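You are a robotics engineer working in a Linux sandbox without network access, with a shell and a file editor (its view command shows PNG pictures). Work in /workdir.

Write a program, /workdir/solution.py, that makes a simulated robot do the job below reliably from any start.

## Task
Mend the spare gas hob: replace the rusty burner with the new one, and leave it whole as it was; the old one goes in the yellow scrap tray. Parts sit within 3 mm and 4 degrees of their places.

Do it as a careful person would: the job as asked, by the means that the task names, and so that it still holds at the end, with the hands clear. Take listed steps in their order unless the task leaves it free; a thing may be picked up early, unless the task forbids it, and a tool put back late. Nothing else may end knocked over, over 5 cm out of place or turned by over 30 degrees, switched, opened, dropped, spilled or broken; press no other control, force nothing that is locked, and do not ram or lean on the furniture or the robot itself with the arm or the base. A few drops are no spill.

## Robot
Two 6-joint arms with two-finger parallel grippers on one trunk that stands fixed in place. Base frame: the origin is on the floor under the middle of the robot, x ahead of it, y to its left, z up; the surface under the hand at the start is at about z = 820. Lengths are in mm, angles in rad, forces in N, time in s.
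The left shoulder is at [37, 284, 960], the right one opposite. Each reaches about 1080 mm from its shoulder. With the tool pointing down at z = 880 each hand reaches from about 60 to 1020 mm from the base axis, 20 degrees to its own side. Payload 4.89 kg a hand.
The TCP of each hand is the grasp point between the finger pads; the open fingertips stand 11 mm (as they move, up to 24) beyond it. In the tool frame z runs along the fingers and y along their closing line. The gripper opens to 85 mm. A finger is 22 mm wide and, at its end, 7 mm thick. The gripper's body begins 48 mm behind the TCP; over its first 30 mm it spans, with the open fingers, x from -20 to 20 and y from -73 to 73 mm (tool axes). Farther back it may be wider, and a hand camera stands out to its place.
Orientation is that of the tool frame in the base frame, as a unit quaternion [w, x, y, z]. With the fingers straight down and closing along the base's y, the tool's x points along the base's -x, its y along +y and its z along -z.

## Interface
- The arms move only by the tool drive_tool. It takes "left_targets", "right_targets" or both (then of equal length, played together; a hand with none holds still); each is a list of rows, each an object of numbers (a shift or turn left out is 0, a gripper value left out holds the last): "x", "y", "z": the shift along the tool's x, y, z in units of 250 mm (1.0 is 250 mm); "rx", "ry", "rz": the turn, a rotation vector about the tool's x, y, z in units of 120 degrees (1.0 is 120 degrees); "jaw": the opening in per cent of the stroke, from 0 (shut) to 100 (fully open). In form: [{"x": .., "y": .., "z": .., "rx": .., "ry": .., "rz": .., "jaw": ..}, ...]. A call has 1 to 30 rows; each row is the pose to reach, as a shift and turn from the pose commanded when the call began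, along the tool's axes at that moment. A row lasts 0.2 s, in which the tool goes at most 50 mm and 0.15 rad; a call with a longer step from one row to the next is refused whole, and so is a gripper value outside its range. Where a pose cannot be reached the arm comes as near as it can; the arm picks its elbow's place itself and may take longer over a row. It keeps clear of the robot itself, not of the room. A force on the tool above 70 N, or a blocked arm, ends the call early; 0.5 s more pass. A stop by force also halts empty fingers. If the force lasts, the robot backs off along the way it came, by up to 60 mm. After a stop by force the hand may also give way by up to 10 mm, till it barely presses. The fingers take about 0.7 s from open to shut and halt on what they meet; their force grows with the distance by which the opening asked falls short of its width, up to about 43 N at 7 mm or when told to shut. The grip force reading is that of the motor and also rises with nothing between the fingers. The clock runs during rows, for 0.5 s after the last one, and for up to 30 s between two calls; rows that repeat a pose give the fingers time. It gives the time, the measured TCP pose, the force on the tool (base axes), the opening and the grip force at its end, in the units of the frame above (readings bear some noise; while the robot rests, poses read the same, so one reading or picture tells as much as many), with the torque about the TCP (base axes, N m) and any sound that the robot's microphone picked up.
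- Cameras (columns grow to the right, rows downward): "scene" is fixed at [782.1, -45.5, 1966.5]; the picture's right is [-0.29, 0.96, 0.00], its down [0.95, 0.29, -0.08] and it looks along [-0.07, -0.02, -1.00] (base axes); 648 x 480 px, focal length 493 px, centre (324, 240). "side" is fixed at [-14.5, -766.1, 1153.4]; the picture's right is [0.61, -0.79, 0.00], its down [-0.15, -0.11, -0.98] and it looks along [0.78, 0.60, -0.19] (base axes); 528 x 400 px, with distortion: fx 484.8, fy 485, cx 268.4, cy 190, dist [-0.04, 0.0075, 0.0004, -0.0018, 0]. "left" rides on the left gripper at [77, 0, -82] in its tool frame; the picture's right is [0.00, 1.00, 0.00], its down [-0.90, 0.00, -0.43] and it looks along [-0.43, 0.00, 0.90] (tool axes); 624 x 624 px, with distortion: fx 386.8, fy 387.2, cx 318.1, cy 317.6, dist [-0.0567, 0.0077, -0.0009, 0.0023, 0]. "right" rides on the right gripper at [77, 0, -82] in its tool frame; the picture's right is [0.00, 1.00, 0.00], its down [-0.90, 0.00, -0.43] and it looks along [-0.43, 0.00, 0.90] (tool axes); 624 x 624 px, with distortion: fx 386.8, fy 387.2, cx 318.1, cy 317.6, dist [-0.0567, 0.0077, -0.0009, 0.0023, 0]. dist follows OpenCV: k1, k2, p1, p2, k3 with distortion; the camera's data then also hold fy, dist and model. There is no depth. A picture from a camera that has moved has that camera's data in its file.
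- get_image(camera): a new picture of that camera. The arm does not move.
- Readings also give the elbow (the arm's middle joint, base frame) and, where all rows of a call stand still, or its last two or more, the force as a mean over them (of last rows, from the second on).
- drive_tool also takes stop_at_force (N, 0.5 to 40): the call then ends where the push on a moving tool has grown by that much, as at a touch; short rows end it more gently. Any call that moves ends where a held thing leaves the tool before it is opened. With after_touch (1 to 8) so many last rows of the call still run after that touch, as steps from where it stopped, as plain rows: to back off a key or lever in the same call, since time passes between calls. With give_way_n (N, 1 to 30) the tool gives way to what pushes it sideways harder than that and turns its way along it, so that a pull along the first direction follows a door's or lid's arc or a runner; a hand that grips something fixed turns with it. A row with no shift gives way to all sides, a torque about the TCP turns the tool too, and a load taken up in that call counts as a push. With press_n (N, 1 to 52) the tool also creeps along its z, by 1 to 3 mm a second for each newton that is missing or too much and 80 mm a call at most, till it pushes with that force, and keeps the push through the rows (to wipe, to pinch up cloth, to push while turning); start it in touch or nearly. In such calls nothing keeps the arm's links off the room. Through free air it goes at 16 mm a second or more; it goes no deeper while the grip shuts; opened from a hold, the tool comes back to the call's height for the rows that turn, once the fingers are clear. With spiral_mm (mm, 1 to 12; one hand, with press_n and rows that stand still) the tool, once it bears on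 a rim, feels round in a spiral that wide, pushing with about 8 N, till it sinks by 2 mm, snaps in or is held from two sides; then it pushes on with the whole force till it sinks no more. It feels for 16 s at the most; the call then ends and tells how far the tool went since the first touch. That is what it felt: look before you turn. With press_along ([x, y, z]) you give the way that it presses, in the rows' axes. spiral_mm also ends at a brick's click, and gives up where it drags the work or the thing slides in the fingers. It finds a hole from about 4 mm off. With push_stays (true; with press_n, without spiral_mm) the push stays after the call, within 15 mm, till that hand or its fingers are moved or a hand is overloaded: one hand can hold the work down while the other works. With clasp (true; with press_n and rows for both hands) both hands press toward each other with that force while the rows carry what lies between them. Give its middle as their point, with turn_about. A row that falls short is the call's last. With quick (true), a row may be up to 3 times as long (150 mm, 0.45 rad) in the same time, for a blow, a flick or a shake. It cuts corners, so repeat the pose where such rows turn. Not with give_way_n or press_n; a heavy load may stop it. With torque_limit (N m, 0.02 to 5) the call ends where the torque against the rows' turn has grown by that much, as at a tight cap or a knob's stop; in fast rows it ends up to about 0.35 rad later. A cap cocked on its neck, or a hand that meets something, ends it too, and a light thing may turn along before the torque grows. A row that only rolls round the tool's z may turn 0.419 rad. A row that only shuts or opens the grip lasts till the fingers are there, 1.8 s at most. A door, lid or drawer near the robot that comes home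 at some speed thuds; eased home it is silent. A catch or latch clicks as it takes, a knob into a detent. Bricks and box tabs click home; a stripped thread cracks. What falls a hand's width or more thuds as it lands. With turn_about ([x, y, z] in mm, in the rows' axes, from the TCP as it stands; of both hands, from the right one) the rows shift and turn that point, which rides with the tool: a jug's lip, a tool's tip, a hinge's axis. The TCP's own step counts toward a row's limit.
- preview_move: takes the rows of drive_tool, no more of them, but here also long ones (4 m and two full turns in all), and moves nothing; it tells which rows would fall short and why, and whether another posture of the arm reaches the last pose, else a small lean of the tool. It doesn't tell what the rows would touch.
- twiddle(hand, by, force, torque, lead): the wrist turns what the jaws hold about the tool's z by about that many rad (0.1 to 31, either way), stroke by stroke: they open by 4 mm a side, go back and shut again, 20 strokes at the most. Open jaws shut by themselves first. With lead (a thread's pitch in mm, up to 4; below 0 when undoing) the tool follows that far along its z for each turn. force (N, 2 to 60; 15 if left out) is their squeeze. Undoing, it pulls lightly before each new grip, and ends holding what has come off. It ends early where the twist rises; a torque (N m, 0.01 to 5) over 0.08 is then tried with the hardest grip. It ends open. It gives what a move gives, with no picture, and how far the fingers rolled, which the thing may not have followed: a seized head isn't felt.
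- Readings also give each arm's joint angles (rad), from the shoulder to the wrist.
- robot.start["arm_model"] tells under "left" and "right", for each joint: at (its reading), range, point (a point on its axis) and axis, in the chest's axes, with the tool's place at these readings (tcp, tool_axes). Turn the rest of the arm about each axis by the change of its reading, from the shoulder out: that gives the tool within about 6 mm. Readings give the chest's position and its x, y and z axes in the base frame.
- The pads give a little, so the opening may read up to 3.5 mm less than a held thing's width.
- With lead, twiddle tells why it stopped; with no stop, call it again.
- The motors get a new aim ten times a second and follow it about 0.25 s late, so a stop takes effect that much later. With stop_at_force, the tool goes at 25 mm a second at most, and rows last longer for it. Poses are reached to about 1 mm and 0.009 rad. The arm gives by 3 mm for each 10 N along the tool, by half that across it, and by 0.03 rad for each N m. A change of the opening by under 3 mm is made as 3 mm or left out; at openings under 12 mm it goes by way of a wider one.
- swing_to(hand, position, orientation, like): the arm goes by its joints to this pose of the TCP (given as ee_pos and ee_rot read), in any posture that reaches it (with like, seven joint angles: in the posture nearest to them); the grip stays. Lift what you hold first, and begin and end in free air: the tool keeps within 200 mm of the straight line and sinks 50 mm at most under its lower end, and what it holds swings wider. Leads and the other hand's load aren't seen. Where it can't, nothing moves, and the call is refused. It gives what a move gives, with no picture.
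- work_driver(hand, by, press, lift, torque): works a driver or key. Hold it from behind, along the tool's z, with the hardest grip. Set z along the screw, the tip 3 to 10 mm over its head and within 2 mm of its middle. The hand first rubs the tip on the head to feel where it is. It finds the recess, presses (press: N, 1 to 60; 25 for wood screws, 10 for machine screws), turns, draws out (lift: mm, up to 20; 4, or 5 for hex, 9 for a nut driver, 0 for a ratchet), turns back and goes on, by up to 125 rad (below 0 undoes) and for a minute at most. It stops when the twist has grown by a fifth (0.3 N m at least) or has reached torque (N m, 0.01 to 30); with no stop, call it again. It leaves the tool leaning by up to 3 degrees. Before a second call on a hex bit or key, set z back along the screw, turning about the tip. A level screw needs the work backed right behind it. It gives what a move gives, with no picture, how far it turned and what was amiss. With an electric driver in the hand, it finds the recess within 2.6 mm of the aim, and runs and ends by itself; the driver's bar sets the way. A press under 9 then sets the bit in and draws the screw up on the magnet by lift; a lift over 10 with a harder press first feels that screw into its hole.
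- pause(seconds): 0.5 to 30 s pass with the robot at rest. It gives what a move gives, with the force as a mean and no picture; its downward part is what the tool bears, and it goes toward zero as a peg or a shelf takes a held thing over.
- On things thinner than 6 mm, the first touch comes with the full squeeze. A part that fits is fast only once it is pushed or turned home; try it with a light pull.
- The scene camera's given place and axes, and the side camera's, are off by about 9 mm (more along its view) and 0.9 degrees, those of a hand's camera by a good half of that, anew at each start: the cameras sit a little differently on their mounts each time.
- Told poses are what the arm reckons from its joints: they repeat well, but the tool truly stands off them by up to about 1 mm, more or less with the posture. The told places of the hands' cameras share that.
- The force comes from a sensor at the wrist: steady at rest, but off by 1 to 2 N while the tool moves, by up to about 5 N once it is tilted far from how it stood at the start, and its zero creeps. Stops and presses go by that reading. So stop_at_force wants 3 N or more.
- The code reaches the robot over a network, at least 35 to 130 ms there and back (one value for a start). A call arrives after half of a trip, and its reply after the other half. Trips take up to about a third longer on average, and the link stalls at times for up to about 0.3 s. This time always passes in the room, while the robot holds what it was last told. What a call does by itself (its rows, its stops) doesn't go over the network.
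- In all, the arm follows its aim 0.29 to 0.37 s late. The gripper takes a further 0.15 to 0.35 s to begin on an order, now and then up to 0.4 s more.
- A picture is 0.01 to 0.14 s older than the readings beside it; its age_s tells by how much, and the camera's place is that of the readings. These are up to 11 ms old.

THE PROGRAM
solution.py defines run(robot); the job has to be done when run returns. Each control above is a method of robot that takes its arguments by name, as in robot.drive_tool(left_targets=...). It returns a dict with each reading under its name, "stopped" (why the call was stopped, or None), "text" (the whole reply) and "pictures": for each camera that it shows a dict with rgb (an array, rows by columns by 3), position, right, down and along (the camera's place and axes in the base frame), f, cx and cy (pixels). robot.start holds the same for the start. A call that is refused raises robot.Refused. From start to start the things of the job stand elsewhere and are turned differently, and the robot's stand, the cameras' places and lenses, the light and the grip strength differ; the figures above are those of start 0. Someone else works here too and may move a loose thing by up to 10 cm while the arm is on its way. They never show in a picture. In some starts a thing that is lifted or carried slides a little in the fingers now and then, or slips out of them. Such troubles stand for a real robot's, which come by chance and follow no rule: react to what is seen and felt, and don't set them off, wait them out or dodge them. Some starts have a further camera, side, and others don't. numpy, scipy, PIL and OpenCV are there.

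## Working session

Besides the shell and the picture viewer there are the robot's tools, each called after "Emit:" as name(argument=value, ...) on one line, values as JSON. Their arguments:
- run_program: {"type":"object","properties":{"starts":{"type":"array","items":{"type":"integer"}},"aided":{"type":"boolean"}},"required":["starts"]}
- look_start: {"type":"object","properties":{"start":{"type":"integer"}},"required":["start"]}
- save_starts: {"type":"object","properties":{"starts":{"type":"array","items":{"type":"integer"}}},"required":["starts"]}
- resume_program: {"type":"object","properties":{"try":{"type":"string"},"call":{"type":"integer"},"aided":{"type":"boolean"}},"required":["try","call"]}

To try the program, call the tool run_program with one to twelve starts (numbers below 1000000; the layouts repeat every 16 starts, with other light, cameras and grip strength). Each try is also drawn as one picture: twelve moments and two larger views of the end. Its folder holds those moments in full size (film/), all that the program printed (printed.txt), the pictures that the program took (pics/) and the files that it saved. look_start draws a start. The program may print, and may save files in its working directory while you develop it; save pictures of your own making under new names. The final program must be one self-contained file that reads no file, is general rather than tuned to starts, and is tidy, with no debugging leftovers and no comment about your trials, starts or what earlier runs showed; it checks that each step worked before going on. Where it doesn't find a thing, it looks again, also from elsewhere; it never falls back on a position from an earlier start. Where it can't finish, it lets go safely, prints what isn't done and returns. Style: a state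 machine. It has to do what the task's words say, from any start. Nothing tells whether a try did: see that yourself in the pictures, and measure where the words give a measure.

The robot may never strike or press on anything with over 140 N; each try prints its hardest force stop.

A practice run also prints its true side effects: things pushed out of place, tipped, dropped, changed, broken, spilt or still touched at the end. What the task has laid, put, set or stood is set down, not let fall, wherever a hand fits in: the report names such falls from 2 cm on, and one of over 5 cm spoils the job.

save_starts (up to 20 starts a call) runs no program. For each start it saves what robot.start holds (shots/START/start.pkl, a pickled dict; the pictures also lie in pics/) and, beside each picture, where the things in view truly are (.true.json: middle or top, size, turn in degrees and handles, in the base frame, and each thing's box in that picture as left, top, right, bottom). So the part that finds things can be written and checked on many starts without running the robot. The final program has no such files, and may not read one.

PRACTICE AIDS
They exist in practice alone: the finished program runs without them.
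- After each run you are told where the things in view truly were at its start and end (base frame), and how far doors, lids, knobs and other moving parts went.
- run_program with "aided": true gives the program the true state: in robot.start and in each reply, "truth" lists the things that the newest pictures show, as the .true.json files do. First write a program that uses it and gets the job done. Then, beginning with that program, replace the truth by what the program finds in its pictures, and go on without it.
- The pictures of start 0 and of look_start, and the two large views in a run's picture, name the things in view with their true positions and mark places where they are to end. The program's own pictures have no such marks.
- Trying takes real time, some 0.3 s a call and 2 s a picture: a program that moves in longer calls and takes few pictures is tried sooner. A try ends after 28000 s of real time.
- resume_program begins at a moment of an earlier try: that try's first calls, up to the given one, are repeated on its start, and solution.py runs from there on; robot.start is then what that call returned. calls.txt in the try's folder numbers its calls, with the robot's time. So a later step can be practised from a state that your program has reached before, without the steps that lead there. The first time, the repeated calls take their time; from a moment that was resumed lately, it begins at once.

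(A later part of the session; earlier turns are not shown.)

Emit:
run_program(starts=[0,6,17,19,24,13], aided=true)

```text
start 0: the program ran to its end; ended at 1122 s after 675 calls; force stops 0; side effects: burner bowl is still touched; picture: runs/017_start0/film.png
truly, at the start (base frame, mm): new burner middle [885.0, 248.0, 848.0], turned 116.0 degrees; drip bowl middle [801.0, -50.0, 895.0], turned -90.0 degrees; flame cap middle [801.0, -50.0, 911.0], turned -90.0 degrees; pan support middle [801.0, -50.0, 915.0], turned -90.0 degrees; rusty burner middle [801.0, -50.0, 880.0], turned -90.0 degrees; yellow scrap tray top [691.0, -360.0, 824.0], turned -90.0 degrees; wooden block middle [676.0, 260.0, 832.0], turned -90.0 degrees; scrap tray middle [691.0, -360.0, 835.0], turned -90.0 degrees; spare hob knob middle [652.0, -120.0, 860.0], turned to 0.0 degrees (shut 0.0, open 90.0); gas hob leaflet middle [882.0, -424.0, 953.0], turned -92.0 degrees
truly, at the end (base frame, mm): new burner middle [799.0, -48.0, 880.0], turned 98.0 degrees; drip bowl middle [145.0, 105.0, 114.0], turned -145.0 degrees; flame cap middle [699.0, -148.0, 903.0], turned -108.0 degrees; pan support middle [661.0, -555.0, 840.0], turned -90.0 degrees; rusty burner middle [693.0, -361.0, 852.0], turned -89.0 degrees; yellow scrap tray top [691.0, -360.0, 824.0], turned -90.0 degrees; scrap tray middle [691.0, -360.0, 835.0], turned -90.0 degrees; wooden block middle [676.0, 260.0, 832.0], turned -90.0 degrees; spare hob knob middle [651.0, -118.0, 860.0], turned to 0.0 degrees (shut 0.0, open 90.0)
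truly, parts that move: spare hob knob turns from 0 (shut) to 90 (open) degrees: 0 at the start, 0 to 0 on the way, 0 at the end; top left dish cupboard drawer slides from 0 (shut) to 308 (open) mm: 0 at the start, 0 to 0 on the way, 0 at the end; top right dish cupboard drawer slides from 0 (shut) to 308 (open) mm: 0 at the start, 0 to 0 on the way, 0 at the end
[93] carry: stopped in row 8 (right hand): the held thing left the tool; the commanded pose is now the measured one
[146] carry: the drip bowl has slipped from its hold
[287] grasp: the fingers closed to 4 mm on the drip bowl
[305] grasp: the fingers closed to 4 mm on the drip bowl
[324] grasp: the fingers closed to 3 mm on the drip bowl
[340] grasp: the fingers closed to 4 mm on the drip bowl
[355] grasp: the fingers closed to 2 mm on the drip bowl
[376] grasp: the fingers closed to 4 mm on the drip bowl
[393] grasp: the fingers closed to 2 mm on the drip bowl
[558] choose: no way is seen to take the drip bowl
[615] choose: no way is seen to take the drip bowl
[674] choose: no way is seen to take the drip bowl
[675] Not done: the drip bowl isn't in its place on the hob.
[675] Not done: the flame cap isn't in its place on the hob.
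[675] Not done: the pan support isn't in its place on the hob.
moves 7 cpu 131

start 6: the program ran to its end; ended at 571 s after 342 calls; force stops 0; side effects: none; picture: runs/017_start6/film.png
truly, at the start (base frame, mm): new burner middle [868.0, 185.0, 848.0], turned -127.0 degrees; drip bowl middle [801.0, -50.0, 895.0], turned -90.0 degrees; flame cap middle [801.0, -50.0, 911.0], turned -90.0 degrees; pan support middle [801.0, -50.0, 915.0], turned -90.0 degrees; rusty burner middle [801.0, -50.0, 880.0], turned -90.0 degrees; yellow scrap tray top [691.0, -360.0, 824.0], turned -90.0 degrees; wooden block middle [676.0, 260.0, 832.0], turned -90.0 degrees; spare hob knob middle [652.0, -120.0, 860.0], turned to 0.0 degrees (shut 0.0, open 90.0); spare gas hob middle [801.0, -50.0, 857.0], turned -90.0 degrees; scrap tray middle [691.0, -360.0, 835.0], turned -90.0 degrees
truly, at the end (base frame, mm): new burner middle [800.0, -50.0, 880.0], turned -139.0 degrees; drip bowl middle [801.0, -50.0, 895.0], turned -95.0 degrees; flame cap middle [800.0, -50.0, 911.0], turned -90.0 degrees; pan support middle [801.0, -50.0, 915.0], turned -90.0 degrees; rusty burner middle [690.0, -359.0, 852.0], turned -91.0 degrees; yellow scrap tray top [691.0, -360.0, 824.0], turned -90.0 degrees; scrap tray middle [691.0, -360.0, 835.0], turned -90.0 degrees; wooden block middle [676.0, 260.0, 832.0], turned -90.0 degrees; spare hob knob middle [652.0, -120.0, 860.0], turned to 0.0 degrees (shut 0.0, open 90.0)
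truly, parts that move: spare hob knob turns from 0 (shut) to 90 (open) degrees: 0 at the start, 0 to 0 on the way, 0 at the end; top left dish cupboard drawer slides from 0 (shut) to 308 (open) mm: 0 at the start, 0 to 0 on the way, 0 at the end; top right dish cupboard drawer slides from 0 (shut) to 308 (open) mm: 0 at the start, 0 to 0 on the way, 0 at the end; right dish cupboard door turns from 0 (shut) to 108 (open) degrees: 0 at the start, 0 to 0 on the way, 0 at the end
[221] grasp: the fingers closed to 2 mm on the drip bowl
[342] The hob is whole again with the new burner, and the rusty one is in the scrap tray.
moves 8 cpu 63

start 17: the program ran to its end; ended at 494 s after 290 calls; force stops 0; side effects: none; picture: runs/017_start17/film.png
truly, at the start (base frame, mm): new burner middle [640.0, 56.0, 848.0], turned 2.0 degrees; drip bowl middle [801.0, -150.0, 895.0], turned -90.0 degrees; flame cap middle [801.0, -150.0, 911.0], turned -90.0 degrees; pan support middle [801.0, -150.0, 915.0], turned -90.0 degrees; rusty burner middle [801.0, -150.0, 880.0], turned -90.0 degrees; yellow scrap tray top [691.0, -460.0, 824.0], turned -90.0 degrees; scrap tray middle [691.0, -460.0, 835.0], turned -90.0 degrees; gas hob leaflet middle [888.0, -562.0, 953.0], turned -87.0 degrees; wooden block middle [676.0, 160.0, 832.0], turned -90.0 degrees; spare hob knob middle [652.0, -220.0, 860.0], turned to 0.0 degrees (shut 0.0, open 90.0)
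truly, at the end (base frame, mm): new burner middle [640.0, 56.0, 848.0], turned 2.0 degrees; drip bowl middle [801.0, -148.0, 895.0], turned -85.0 degrees; flame cap middle [691.0, -66.0, 903.0], turned -91.0 degrees; pan support middle [661.0, -665.0, 840.0], turned -90.0 degrees; rusty burner middle [803.0, -146.0, 880.0], turned -90.0 degrees; yellow scrap tray top [691.0, -460.0, 824.0], turned -90.0 degrees; spare hob knob middle [654.0, -217.0, 860.0], turned to 0.0 degrees (shut 0.0, open 90.0); scrap tray middle [691.0, -460.0, 835.0], turned -90.0 degrees; wooden block middle [676.0, 160.0, 832.0], turned -90.0 degrees
truly, parts that move: spare hob knob turns from 0 (shut) to 90 (open) degrees: 0 at the start, 0 to 0 on the way, 0 at the end; top left dish cupboard drawer slides from 0 (shut) to 308 (open) mm: 0 at the start, 0 to 0 on the way, 0 at the end; top right dish cupboard drawer slides from 0 (shut) to 308 (open) mm: 0 at the start, 0 to 0 on the way, 0 at the end
[120] grasp: the fingers closed to 2 mm on the drip bowl
[138] grasp: the fingers closed to 4 mm on the drip bowl
[157] grasp: the fingers closed to 2 mm on the drip bowl
[176] grasp: the fingers closed to 4 mm on the drip bowl
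[193] grasp: the fingers closed to 4 mm on the drip bowl
[211] grasp: the fingers closed to 2 mm on the drip bowl
[227] grasp: the fingers closed to 3 mm on the drip bowl
[248] grasp: the fingers closed to 4 mm on the drip bowl
[267] grasp: the fingers closed to 4 mm on the drip bowl
[288] grasp: the fingers closed to 3 mm on the drip bowl
[290] Not done: the rusty burner isn't in the scrap tray.
[290] Not done: the new burner isn't in its place on the hob.
[290] Not done: the flame cap isn't in its place on the hob.
[290] Not done: the pan support isn't in its place on the hob.
moves 2 cpu 66

start 19: the program ran to its end; ended at 652 s after 390 calls; force stops 0; side effects: burner bowl on the floor; picture: runs/017_start19/film.png
truly, at the start (base frame, mm): new burner middle [773.0, 183.0, 854.0], turned -58.0 degrees; drip bowl middle [801.0, -50.0, 895.0], turned -90.0 degrees; flame cap middle [801.0, -50.0, 911.0], turned -90.0 degrees; pan support middle [801.0, -50.0, 915.0], turned -90.0 degrees; rusty burner middle [801.0, -50.0, 880.0], turned -90.0 degrees; yellow scrap tray top [691.0, -360.0, 824.0], turned -90.0 degrees; scrap tray middle [691.0, -360.0, 835.0], turned -90.0 degrees; spare hob knob middle [652.0, -120.0, 860.0], turned to 0.0 degrees (shut 0.0, open 90.0); wooden block middle [773.0, 183.0, 832.0], turned -58.0 degrees; gas hob leaflet middle [893.0, -444.0, 953.0], turned -89.0 degrees; spare gas hob middle [801.0, -50.0, 857.0], turned -90.0 degrees
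truly, at the end (base frame, mm): new burner middle [801.0, -50.0, 880.0], turned -92.0 degrees; drip bowl middle [408.0, 6.0, 12.0], turned -108.0 degrees; flame cap middle [699.0, -151.0, 903.0], turned -87.0 degrees; pan support middle [663.0, -559.0, 840.0], turned -90.0 degrees; rusty burner middle [691.0, -360.0, 852.0], turned -89.0 degrees; yellow scrap tray top [691.0, -360.0, 824.0], turned -90.0 degrees; scrap tray middle [691.0, -360.0, 835.0], turned -90.0 degrees; spare hob knob middle [652.0, -120.0, 860.0], turned to 0.0 degrees (shut 0.0, open 90.0)
truly, parts that move: spare hob knob turns from 0 (shut) to 90 (open) degrees: 0 at the start, 0 to 0 on the way, 0 at the end; top left dish cupboard drawer slides from 0 (shut) to 308 (open) mm: 0 at the start, 0 to 0 on the way, 0 at the end; top right dish cupboard drawer slides from 0 (shut) to 308 (open) mm: 0 at the start, 0 to 0 on the way, 0 at the end
[225] grasp: the fingers closed to 2 mm on the drip bowl
[244] grasp: the fingers closed to 2 mm on the drip bowl
[263] grasp: the fingers closed to 4 mm on the drip bowl
[283] grasp: the fingers closed to 2 mm on the drip bowl
[301] grasp: the fingers closed to 4 mm on the drip bowl
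[321] grasp: the fingers closed to 2 mm on the drip bowl
[336] grasp: the fingers closed to 4 mm on the drip bowl
[352] grasp: the fingers closed to 2 mm on the drip bowl
[370] grasp: the fingers closed to 3 mm on the drip bowl
[388] grasp: the fingers closed to 2 mm on the drip bowl
[390] Not done: the drip bowl isn't in its place on the hob.
[390] Not done: the flame cap isn't in its place on the hob.
[390] Not done: the pan support isn't in its place on the hob.
moves 5 cpu 85

start 24: the program ran to its end; ended at 508 s after 291 calls; force stops 0; side effects: none; picture: runs/017_start24/film.png
truly, at the start (base frame, mm): new burner middle [785.0, 175.0, 848.0], turned 12.0 degrees; drip bowl middle [801.0, -50.0, 895.0], turned -90.0 degrees; flame cap middle [801.0, -50.0, 911.0], turned -90.0 degrees; pan support middle [801.0, -50.0, 915.0], turned -90.0 degrees; rusty burner middle [801.0, -50.0, 880.0], turned -90.0 degrees; yellow scrap tray top [691.0, -360.0, 824.0], turned -90.0 degrees; wooden block middle [676.0, 260.0, 832.0], turned -90.0 degrees; spare hob knob middle [652.0, -120.0, 860.0], turned to 0.0 degrees (shut 0.0, open 90.0); scrap tray middle [691.0, -360.0, 835.0], turned -90.0 degrees; spare gas hob middle [801.0, -50.0, 857.0], turned -90.0 degrees
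truly, at the end (base frame, mm): new burner middle [785.0, 175.0, 848.0], turned 12.0 degrees; drip bowl middle [803.0, -43.0, 895.0], turned -85.0 degrees; flame cap middle [701.0, -143.0, 903.0], turned -90.0 degrees; pan support middle [664.0, -559.0, 840.0], turned -90.0 degrees; rusty burner middle [802.0, -43.0, 880.0], turned -90.0 degrees; yellow scrap tray top [691.0, -360.0, 824.0], turned -90.0 degrees; scrap tray middle [691.0, -360.0, 835.0], turned -90.0 degrees; wooden block middle [676.0, 260.0, 832.0], turned -90.0 degrees; spare hob knob middle [654.0, -113.0, 860.0], turned to 0.0 degrees (shut 0.0, open 90.0)
truly, parts that move: spare hob knob turns from 0 (shut) to 90 (open) degrees: 0 at the start, 0 to 0 on the way, 0 at the end; top left dish cupboard drawer slides from 0 (shut) to 308 (open) mm: 0 at the start, 0 to 0 on the way, 0 at the end; top right dish cupboard drawer slides from 0 (shut) to 308 (open) mm: 0 at the start, 0 to 0 on the way, 0 at the end
[128] grasp: the fingers closed to 2 mm on the drip bowl
[146] grasp: the fingers closed to 3 mm on the drip bowl
[163] grasp: the fingers closed to 4 mm on the drip bowl
[182] grasp: the fingers closed to 3 mm on the drip bowl
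[201] grasp: the fingers closed to 2 mm on the drip bowl
[218] grasp: the fingers closed to 3 mm on the drip bowl
[236] grasp: the fingers closed to 2 mm on the drip bowl
[254] grasp: the fingers closed to 4 mm on the drip bowl
[272] grasp: the fingers closed to 4 mm on the drip bowl
[289] grasp: the fingers closed to 2 mm on the drip bowl
[291] Not done: the rusty burner isn't in the scrap tray.
[291] Not done: the new burner isn't in its place on the hob.
[291] Not done: the flame cap isn't in its place on the hob.
[291] Not done: the pan support isn't in its place on the hob.
moves 2 cpu 60

start 13: the program ran to its end; ended at 812 s after 474 calls; force stops 0; side effects: none; picture: runs/017_start13/film.png
truly, at the start (base frame, mm): new burner middle [807.0, 150.0, 854.0], turned -86.0 degrees; drip bowl middle [801.0, -50.0, 895.0], turned -90.0 degrees; flame cap middle [801.0, -50.0, 911.0], turned -90.0 degrees; pan support middle [801.0, -50.0, 915.0], turned -90.0 degrees; rusty burner middle [801.0, -50.0, 880.0], turned -90.0 degrees; yellow scrap tray top [691.0, -360.0, 824.0], turned -90.0 degrees; spare hob knob middle [652.0, -120.0, 860.0], turned to 0.0 degrees (shut 0.0, open 90.0); scrap tray middle [691.0, -360.0, 835.0], turned -90.0 degrees; wooden block middle [807.0, 150.0, 832.0], turned -86.0 degrees; spare gas hob middle [801.0, -50.0, 857.0], turned -90.0 degrees
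truly, at the end (base frame, mm): new burner middle [800.0, -48.0, 880.0], turned -168.0 degrees; drip bowl middle [669.0, -94.0, 907.0], turned -72.0 degrees; flame cap middle [711.0, -260.0, 828.0], turned 88.0 degrees; pan support middle [665.0, -558.0, 840.0], turned -90.0 degrees; rusty burner middle [691.0, -361.0, 852.0], turned -90.0 degrees; yellow scrap tray top [691.0, -360.0, 824.0], turned -90.0 degrees; scrap tray middle [691.0, -360.0, 835.0], turned -90.0 degrees; spare hob knob middle [652.0, -119.0, 860.0], turned to 0.0 degrees (shut 0.0, open 90.0)
truly, parts that move: spare hob knob turns from 0 (shut) to 90 (open) degrees: 0 at the start, 0 to 0 on the way, 0 at the end; top left dish cupboard drawer slides from 0 (shut) to 308 (open) mm: 0 at the start, 0 to 0 on the way, 0 at the end; top right dish cupboard drawer slides from 0 (shut) to 308 (open) mm: 0 at the start, 0 to 0 on the way, 0 at the end
[116] grasp: the fingers closed to 3 mm on the drip bowl
[133] grasp: the fingers closed to 3 mm on the drip bowl
[156] carry: the drip bowl has slipped from its hold
[260] carry: stopped in row 9 (left hand): the held thing left the tool; the commanded pose is now the measured one
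[315] grasp: the fingers closed to 3 mm on the drip bowl
[330] grasp: the fingers closed to 2 mm on the drip bowl
[346] grasp: the fingers closed to 2 mm on the drip bowl
[363] grasp: the fingers closed to 2 mm on the drip bowl
[380] grasp: the fingers closed to 2 mm on the drip bowl
[398] grasp: the fingers closed to 3 mm on the drip bowl
[419] grasp: the fingers closed to 2 mm on the drip bowl
[439] grasp: the fingers closed to 2 mm on the drip bowl
[456] grasp: the fingers closed to 3 mm on the drip bowl
[472] grasp: the fingers closed to 2 mm on the drip bowl
[474] Not done: the drip bowl isn't in its place on the hob.
[474] Not done: the flame cap isn't in its place on the hob.
[474] Not done: the pan support isn't in its place on the hob.
moves 7 cpu 105
```

```bash
cd /workdir/runs; grep -h "located drip" 017_start19/log.txt | cut -c1-90; for d in 012* 015* 017*; do echo $d $(grep "located" $d/log.txt | grep -o "err \[[^]]*\]" | head -5 | tr -d '[]' | awk '{x+=$2;y+=$3;z+=$4} END {printf "%.1f %.1f %.1f", x/NR,y/NR,z/NR}') $(grep "^.*mount" $d/log.txt | grep -o "mount [a-z]* \[[^]]*\]" | tr -s ' '); done
```

```text
[134|215s|25]   located drip bowl [692.3  49.8 907.5] tilt 0.0 hd 0.0 | err [0.3 0.8 0.5] 
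[233|376s|39]   located drip bowl [684.9  36.  908.1] tilt 0.1 hd 0.0 | err [-0.1  1.   1.
[252|408s|44]   located drip bowl [683.2  28.9 908. ] tilt 0.1 hd 0.0 | err [0.2 0.9 1. ] 
[272|441s|50]   located drip bowl [673.1   7.1 908. ] tilt 0.1 hd 0.0 | err [0.1 1.1 1. ] 
[291|474s|55]   located drip bowl [669.5   0.5 908. ] tilt 0.0 hd 0.0 | err [0.5 0.5 1. ] 
[310|507s|59]   located drip bowl [667.2  -6.5 908.1] tilt 0.1 hd 0.0 | err [0.2 0.5 1.1] 
[329|539s|64]   located drip bowl [664.1 -13.4 908.2] tilt 0.0 hd 0.0 | err [0.1 0.6 1.2] 
[345|567s|69]   located drip bowl [662.5 -21.5 908.2] tilt 0.0 hd 0.0 | err [0.5 0.5 1.2] 
[360|594s|74]   located drip bowl [625.1  16.6 876.2] tilt 45.5 hd 0.0 | err [0.1 0.6 0.2]
[379|628s|80]   located drip bowl [619.9   6.7 874.3] tilt 42.5 hd -0.0 | err [-0.1  0.7  
012_start0 0.3 -0.8 0.6 mount right [ 3.7 -0.1 -3.4] mount left [-4.6 2.8 6.4]
015_start12 0.5 0.1 0.6 mount right [-1.6 2.1 2.6] mount left [-3.2 1.7 -9.6]
015_start2 0.5 0.6 1.6 mount right [5.3 3. 0.2] mount left [ 1.4 -0.8 0.2]
015_start6 -0.7 0.2 0.3 mount right [-5.6 1.2 2.2] mount left [ 2.7 -4.1 -6.7]
015_start7 -0.3 -0.4 1.4 mount right [ 3.8 -2.6 7. ] mount left [ 3.2 -2.3 6.9]
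017_start0 0.6 -0.6 0.6 mount right [ 4.4 0.3 -3.9] mount left [-4.3 2.6 6.7]
017_start13 0.8 -0.3 1.4 mount right [-5.5 5.2 -6.8] mount left [ 4. -5.1 -0.4]
017_start17 0.3 0.6 0.7 mount right [-2.2 0.4 -8.9] mount left [-1.8 -5.8 -2.3]
017_start19 0.5 0.9 0.3 mount right [ 1.1 -1.3 6.5] mount left [ -5.5 8.1 -11.9]
017_start24 -0.3 0.7 0.9 mount right [-2.7 6.6 -6.7] mount left [2. 2.4 0.6]
017_start6 -0.6 -0.1 0.1 mount right [-5.6 1.1 2.2] mount left [ 2.9 -4.2 -6.4]
```

```bash
cd /workdir/dev; wc -l src/*; cat src/a_geometry.py
```

```text
  324 src/a_geometry.py
  445 src/b_vision.py
  298 src/c_arm.py
  485 src/d_job.py
   67 src/z_debug.py
 1619 total
"""Replace the rusty burner of the spare gas hob and put the hob together again.

The things of the job are found by fitting their shapes to the edges and colours
in the pictures. A state machine then moves one part at a time (approach, grasp,
carry, set down, check), and picks each move from what it last saw, so a part that
has slipped or been moved is simply found and taken again.

Lengths are in mm and angles in degrees. A pose is a 4 x 4 matrix; the helpers
also take stacks of poses.
"""
import itertools
import math
from collections import Counter
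from dataclasses import dataclass, field
from enum import Enum, auto
from functools import cached_property, lru_cache, partial

import cv2
import numpy as np
from numpy.linalg import inv, norm
from scipy.spatial.transform import Rotation

RANDOM = np.random.default_rng(0)
X, Y, Z = np.eye(3)


# ---------------------------------------------------------------------------- poses

def pose(shift=(0, 0, 0), turn=(0, 0, 0)):
    """The pose with this position and this rotation vector."""
    shift, turn = np.broadcast_arrays(np.asarray(shift, float), np.asarray(turn, float))
    matrix = np.zeros(shift.shape[:-1] + (4, 4))
    rotation = Rotation.from_rotvec(np.radians(turn).reshape(-1, 3)).as_matrix()
    matrix[..., :3, :3] = rotation.reshape(shift.shape + (3,))
    matrix[..., :3, 3] = shift
    matrix[..., 3, 3] = 1
    return matrix


def turned(axis, angle):
    return pose(turn=np.multiply.outer(angle, axis))


def shifted(axis, length):
    return pose(np.multiply.outer(length, axis))


def apply(poses, points):
    return points @ np.swapaxes(poses[..., :3, :3], -1, -2) + poses[..., None, :3, 3]


def position(poses):
    return poses[..., :3, 3]


def placed(poses, point):
    """The same orientation at another position."""
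    return pose(point - position(poses)) @ poses


def tilt(poses):
    return np.degrees(np.arccos(np.clip(poses[..., 2, 2], -1, 1)))


def heading(poses):
    """The turn about the vertical that is left when the tilt is taken out."""
    return np.degrees(np.arctan2(poses[..., 1, 0] - poses[..., 0, 1], poses[..., 0, 0] + poses[..., 1, 1]))


def wrap(angle, period=360):
    return (angle + period / 2) % period - period / 2


def rotation_vector(poses):
    return np.degrees(Rotation.from_matrix(poses[..., :3, :3]).as_rotvec())


def difference(first, second):
    """How far apart two poses are: (distance, angle)."""
    step = inv(first) @ second
    return norm(position(step)), norm(rotation_vector(step))


def unit(vectors):
    return vectors / np.maximum(norm(vectors, axis=-1, keepdims=True), 1e-9)


def grid(*axes):
    return np.stack(np.meshgrid(*axes, indexing="ij"), -1).reshape(-1, len(axes)).astype(float)


def sphere(count):
    """Directions spread evenly over a sphere."""
    height = 1 - (2 * np.arange(count) + 1) / count
    angle = np.arange(count) * math.pi * (3 - math.sqrt(5))
    ring = np.sqrt(1 - height ** 2)
    return np.stack([ring * np.cos(angle), ring * np.sin(angle), height], -1)


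# --------------------------------------------------------------------------- shapes
# A solid is a function that gives the signed distance of points from its surface.
# An edge is an array of rows (point, tangent, normal); the normal is zero on a
# crease, and on a round wall it tells from where the point lies on the outline.

def outline(corners, cell=0.25, pad=30):
    """Signed distance from a polygon in the plane."""
    corners = np.array(corners, float)
    low, high = corners.min(0) - pad, corners.max(0) + pad
    inside = np.zeros(((high - low) / cell + 2).astype(int)[::-1], np.uint8)
    cv2.fillPoly(inside, [np.round((corners - low) / cell).astype(np.int32)], 1)
    table = cell * (cv2.distanceTransform(1 - inside, cv2.DIST_L2, 0) - cv2.distanceTransform(inside, cv2.DIST_L2, 0))

    def distance(u, v):
        near_u, near_v = np.clip(u, low[0], high[0]), np.clip(v, low[1], high[1])
        found = table[((near_v - low[1]) / cell + 0.5).astype(int), ((near_u - low[0]) / cell + 0.5).astype(int)]
        return found + 0.7 * np.hypot(u - near_u, v - near_v)
    return distance


def revolved(profile):
    section = outline(profile)
    return lambda p: section(np.hypot(p[..., 0], p[..., 1]), p[..., 2])


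def box(low, high):
    middle, half = np.add(low, high) / 2, np.subtract(high, low) / 2

    def distance(p):
        beyond = np.abs(p - middle) - half
        return norm(np.maximum(beyond, 0), axis=-1) + np.minimum(beyond.max(-1), 0)
    return distance


def union(*solids):
    return lambda p: np.min([solid(p) for solid in solids], 0)


def without(solid, hollow):
    return lambda p: np.maximum(solid(p), -hollow(p))


def circle(radius, height, step=4):
    angle = np.linspace(0, 2 * math.pi, max(24, round(2 * math.pi * radius / step)), endpoint=False)
    outward = np.outer(np.cos(angle), X) + np.outer(np.sin(angle), Y)
    return np.stack([radius * outward + height * Z, np.cross(Z, outward), 0 * outward], 1)


def wall(radius, low, high):
    rings = np.concatenate([circle(radius, z, radius / 12) for z in np.arange(low + 1.5, high - 1, 2.5)])
    return np.stack([rings[:, 0], 0 * rings[:, 0] + Z, np.cross(rings[:, 1], Z)], 1)


def lines(*corners, step=4, inset=2):
    rows = []
    for start, end in zip(np.array(corners, float), np.array(corners[1:], float)):
        length, tangent = norm(end - start), unit(end - start)
        rows += [(start + s * tangent, tangent, 0 * Z) for s in np.arange(inset, length - inset + 0.1, step)]
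    return np.array(rows)


def rectangle(half_x, half_y, height, **spacing):
    return lines(*[(a * half_x, b * half_y, height) for a, b in ((1, 1), (-1, 1), (-1, -1), (1, -1), (1, 1))], **spacing)


def hidden(solid, points, toward, length):
    """Whether the solid lies on the rays that leave the points in these directions."""
    steps = np.concatenate([np.arange(1.5, 12, 1.5), np.arange(12, length, 2.5)])
    return solid(points[:, None] + steps[:, None] * toward[..., None, :]).min(1) < -0.45


SIGHT_LINES = sphere(150)


@dataclass
class Grip:
    """A place where a part is held, with the fingers closing along one of its radii."""
    radius: float
    height: float
    width: float
    depths: tuple
    leans: range
    cost: float = 0.0


class Shape:
    """The form and the colour of a thing, with its origin at the middle of its height.

    The measures are given from the hob's top for its parts, so that `seat` tells
    how high a part's origin is when it is in its place. `period` is the turn after
    which the thing looks the same again, and 0 for a round one. A part laid aside
    stays `keep_out` from the hob's middle, on ground that is level within `footing`;
    it is carried `gap` clear of other things.
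    """

    def __init__(self, solid, edges, half, heights, colour, period=0, grips=(), keep_out=0, footing=0, gap=0):
        self.seat = sum(heights) / 2
        self.half = np.array([*np.broadcast_to(half, 2), heights[1] - self.seat])
        self.distance = lambda points: solid(points + self.seat * Z)
        self.edges = np.concatenate(edges) - np.array([self.seat * Z, 0 * Z, 0 * Z])
        self.colour, self.period, self.grips = colour, period, grips
        self.keep_out, self.footing, self.gap = keep_out, footing, gap
        self.radius = norm(self.half)

    @cached_property
    def skin(self):
        """Points that cover the surface closely, in random order."""
        step = np.clip(self.radius / 40, 1.5, 3)
        points = grid(*[np.arange(-half - 1, half + step, step) for half in self.half])
        points = points[np.abs(self.distance(points)) < 0.6 * step]
        slope = np.stack([self.distance(points + 0.5 * a) - self.distance(points - 0.5 * a) for a in (X, Y, Z)], -1)
        return RANDOM.permutation(points - unit(slope) * self.distance(points)[:, None])

    @cached_property
    def templates(self):
        """For each line of sight, a sample of the edges and of the surface seen along it."""
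        edges, patches = [], []
        for sight in SIGHT_LINES:
            rows = self.edges[np.abs(self.edges[:, 2] @ sight) < 0.045]
            for found, kept, points, count in ((edges, rows, rows[:, 0], 72), (patches, self.skin[:120], self.skin[:120], 24)):
                seen = ~hidden(self.distance, points, sight, min(self.radius, 60) * 1.5)
                choice = kept[seen] if seen.any() else kept
                found.append(choice[np.linspace(0, len(choice) - 1, count).astype(int)])
        return np.array(edges, np.float32), np.array(patches, np.float32)


def burner_shape(colour):
    profile = [(0, -43), (11.3, -43), (11.3, -25), (40, -25), (40, -21), (28, -21), (29, -17), (29, 14.2),
               (20, 14.2), (20, 8.2), (0, 8.2)]
    edges = [circle(r, z, 3) for r, z in ((11.3, -43), (40, -25), (40, -21), (29, 14.2), (19.9, 13.7))]
    grips = (Grip(0, 2, 58, (17, 11, 5), range(-135, 136, 5)), Grip(0, -36, 22.6, (7, 3), range(105, 256, 15), 6))
    edges += [wall(29, -17, 14.2), wall(11.3, -43, -25)]
    return Shape(revolved(profile), edges, 40, (-43, 14.2), colour, 0, grips, keep_out=128, footing=24, gap=11)


def cap_shape():
    profile = [(0, 8.6), (19, 8.6), (19, 14.3), (27, 14.3), (27, 22), (19, 23.7), (9, 24.8), (0, 25)]
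    edges = [circle(r, z, 2.5) for r, z in ((19, 8.6), (27, 14.3), (27, 22))] + [wall(27, 14.3, 22)]
    grips = (Grip(0, 18.2, 54, (6, 3, 2.2, 1.2), range(-180, 180, 5)),)
    return Shape(revolved(profile), edges, 27, (8.6, 25), "gold", 0, grips, keep_out=126, footing=32, gap=7)


def bowl_shape():
    profile = [(33, -12), (65, -12), (67.6, 0), (86, 0), (86, 13), (82.2, 13), (82.2, 3), (65.3, 3), (62.6, -9), (33, -9)]
    edges = [circle(r, z, 6) for r, z in ((86, 0), (86, 13), (82.2, 13), (82.2, 3), (65.3, 3), (62.6, -9), (33, -9))]
    grips = (Grip(75.3, 3, 21, (6, 2.7), range(-15, 16, 5)),)
    return Shape(revolved(profile), edges, 86, (-12, 13), "steel", 0, grips, keep_out=128, footing=30, gap=9)


def support_shape():
    ring = [(89.3, 1.2), (95.9, 0), (96, 8), (89.2, 8)]
    prong = [(89, 27.2), (44, 33.6), (44, 41), (95.6, 41), (99.5, 37.2), (99.5, 8), (89, 8)]
    side = outline(prong)

    def prongs(p):
        along, across = np.abs(p[..., 0] + p[..., 1]) / math.sqrt(2), np.abs(p[..., 0] - p[..., 1]) / math.sqrt(2)
        flat, off = side(np.maximum(along, across), p[..., 2]), np.minimum(along, across) - 2.5
        return np.where((flat > 0) & (off > 0), np.hypot(flat, off), np.maximum(flat, off))

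    faces = np.concatenate([lines(*[(r, y, z) for r, z in prong[:-1]], step=4) for y in (-2.4, 2.4)])
    edges = [circle(r, z, 7) for r, z in ring] + [faces @ turned(Z, 45 + 90 * k)[:3, :3].T for k in range(4)]
    grips = (Grip(71.5, 35.5, 55, (17, 11, 6), range(-45, 46, 5)),)
    return Shape(union(revolved(ring), prongs), edges, 96, (0, 41), "iron", 90, grips,
                 keep_out=230, footing=96, gap=14)


HOB_HALF, HOB_HEIGHT = 141, 74.6


def hob_shape():
    case = without(box((-HOB_HALF, -HOB_HALF, -HOB_HEIGHT), (HOB_HALF, HOB_HALF, 0)),
                   revolved([(-9, -45), (70, -45), (70, 60), (-9, 60)]))
    socket = revolved([(12.3, -46), (19.5, -46), (19.5, -25), (12.3, -25)])
    knob = box((-170, -95, -60), (-HOB_HALF, -45, -10))
    edges = [rectangle(HOB_HALF, HOB_HALF, 0, step=7, inset=6), circle(70, 0, 5), circle(19.5, -25), circle(12.3, -25)]
    return Shape(union(case, socket, knob), edges, (170, HOB_HALF), (-HOB_HEIGHT, 0), "red", 90)


def tray_shape():
    solid = without(box((-62.5, -75, 0), (62.5, 75, 30)), box((-55, -68, 4), (55, 68, 90)))
    return Shape(solid, [rectangle(62.5, 75, 30, inset=14)], (62.5, 75), (0, 30), "yellow", 180)


def block_shape():
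    solid = without(box((-37.5, -37.5, 0), (37.5, 37.5, 24)), revolved([(-9, 6), (12.5, 6), (12.5, 60), (-9, 60)]))
    return Shape(solid, [rectangle(37.5, 37.5, 24), rectangle(37.5, 37.5, 0)], 37.5, (0, 24), "beech", 90)


def leaflet_shape():
    side = outline([(-96.5, 0), (96.5, 0), (44, 265)], cell=1)
    face = lines((-96.5, -210, 2), (-96.5, 210, 2), (44, 210, 264), (44, -210, 264), (-96.5, -210, 2), step=10)
    return Shape(lambda p: np.maximum(side(p[..., 0], p[..., 2]), np.abs(p[..., 1]) - 210), [face],
                 (96.5, 210), (0, 265), "paper", 360)


# ------------------------------------------------------------------------- the hand

def fingertip(width):
    """How far the fingertips stand beyond the TCP at this opening."""
    return math.sqrt(57.15 ** 2 - (width / 2 - 4.9) ** 2) - 32.34


def finger_boxes(width):
    """Boxes (low, high) in the tool's frame that hold the fingers; the pads and their backs come first."""
    tip, inner = fingertip(width), width / 2
    knuckle = ((-19.5, inner + 1, tip - 58), (19.5, inner + 30, tip - 39))
    root = ((-15, 40, -80), (15, max(inner + 30, 68), -46))
    one = np.array([((-10.5, inner, tip - 38), (10.5, inner + 6.8, tip)),
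                    ((-7.5, inner + 6.8, tip - 40), (7.5, inner + 12.5, tip - 8)),
                    ((-19.5, 0, -80), (19.5, 40, -50)), *np.linspace(knuckle, root, 4)])
    return np.sort(np.stack([one, one * (1, -1, 1)], 1).reshape(-1, 2, 3), axis=1)


@lru_cache(maxsize=None)
def hand_points(width):
    """Balls (centres, radii) that cover the hand with its camera and wrist, with some room to spare."""
    balls = [(0, 0, -112, 46), (0, 0, -150, 48), (0, 0, -195, 52), (0, 0, -245, 68), (0, 32, -95, 32), (0, -32, -95, 32),
             (45, 0, -112, 26), (84, 14, -96, 28), (84, -14, -96, 28)]
    for index, (low, high) in enumerate(finger_boxes(width)):
        step, spare = (5, 0) if index < 4 else (15, 4)
        points = grid(*[np.linspace(a, b, math.ceil((b - a) / step) + 1) for a, b in zip(low, high)])
        on_edge = (np.isclose(points, low) | np.isclose(points, high)).sum(1) >= 2
        balls += [(*point, spare) for point in points[on_edge]]
    balls = np.array(balls, float)
    return balls[:, :3], balls[:, 3]
```

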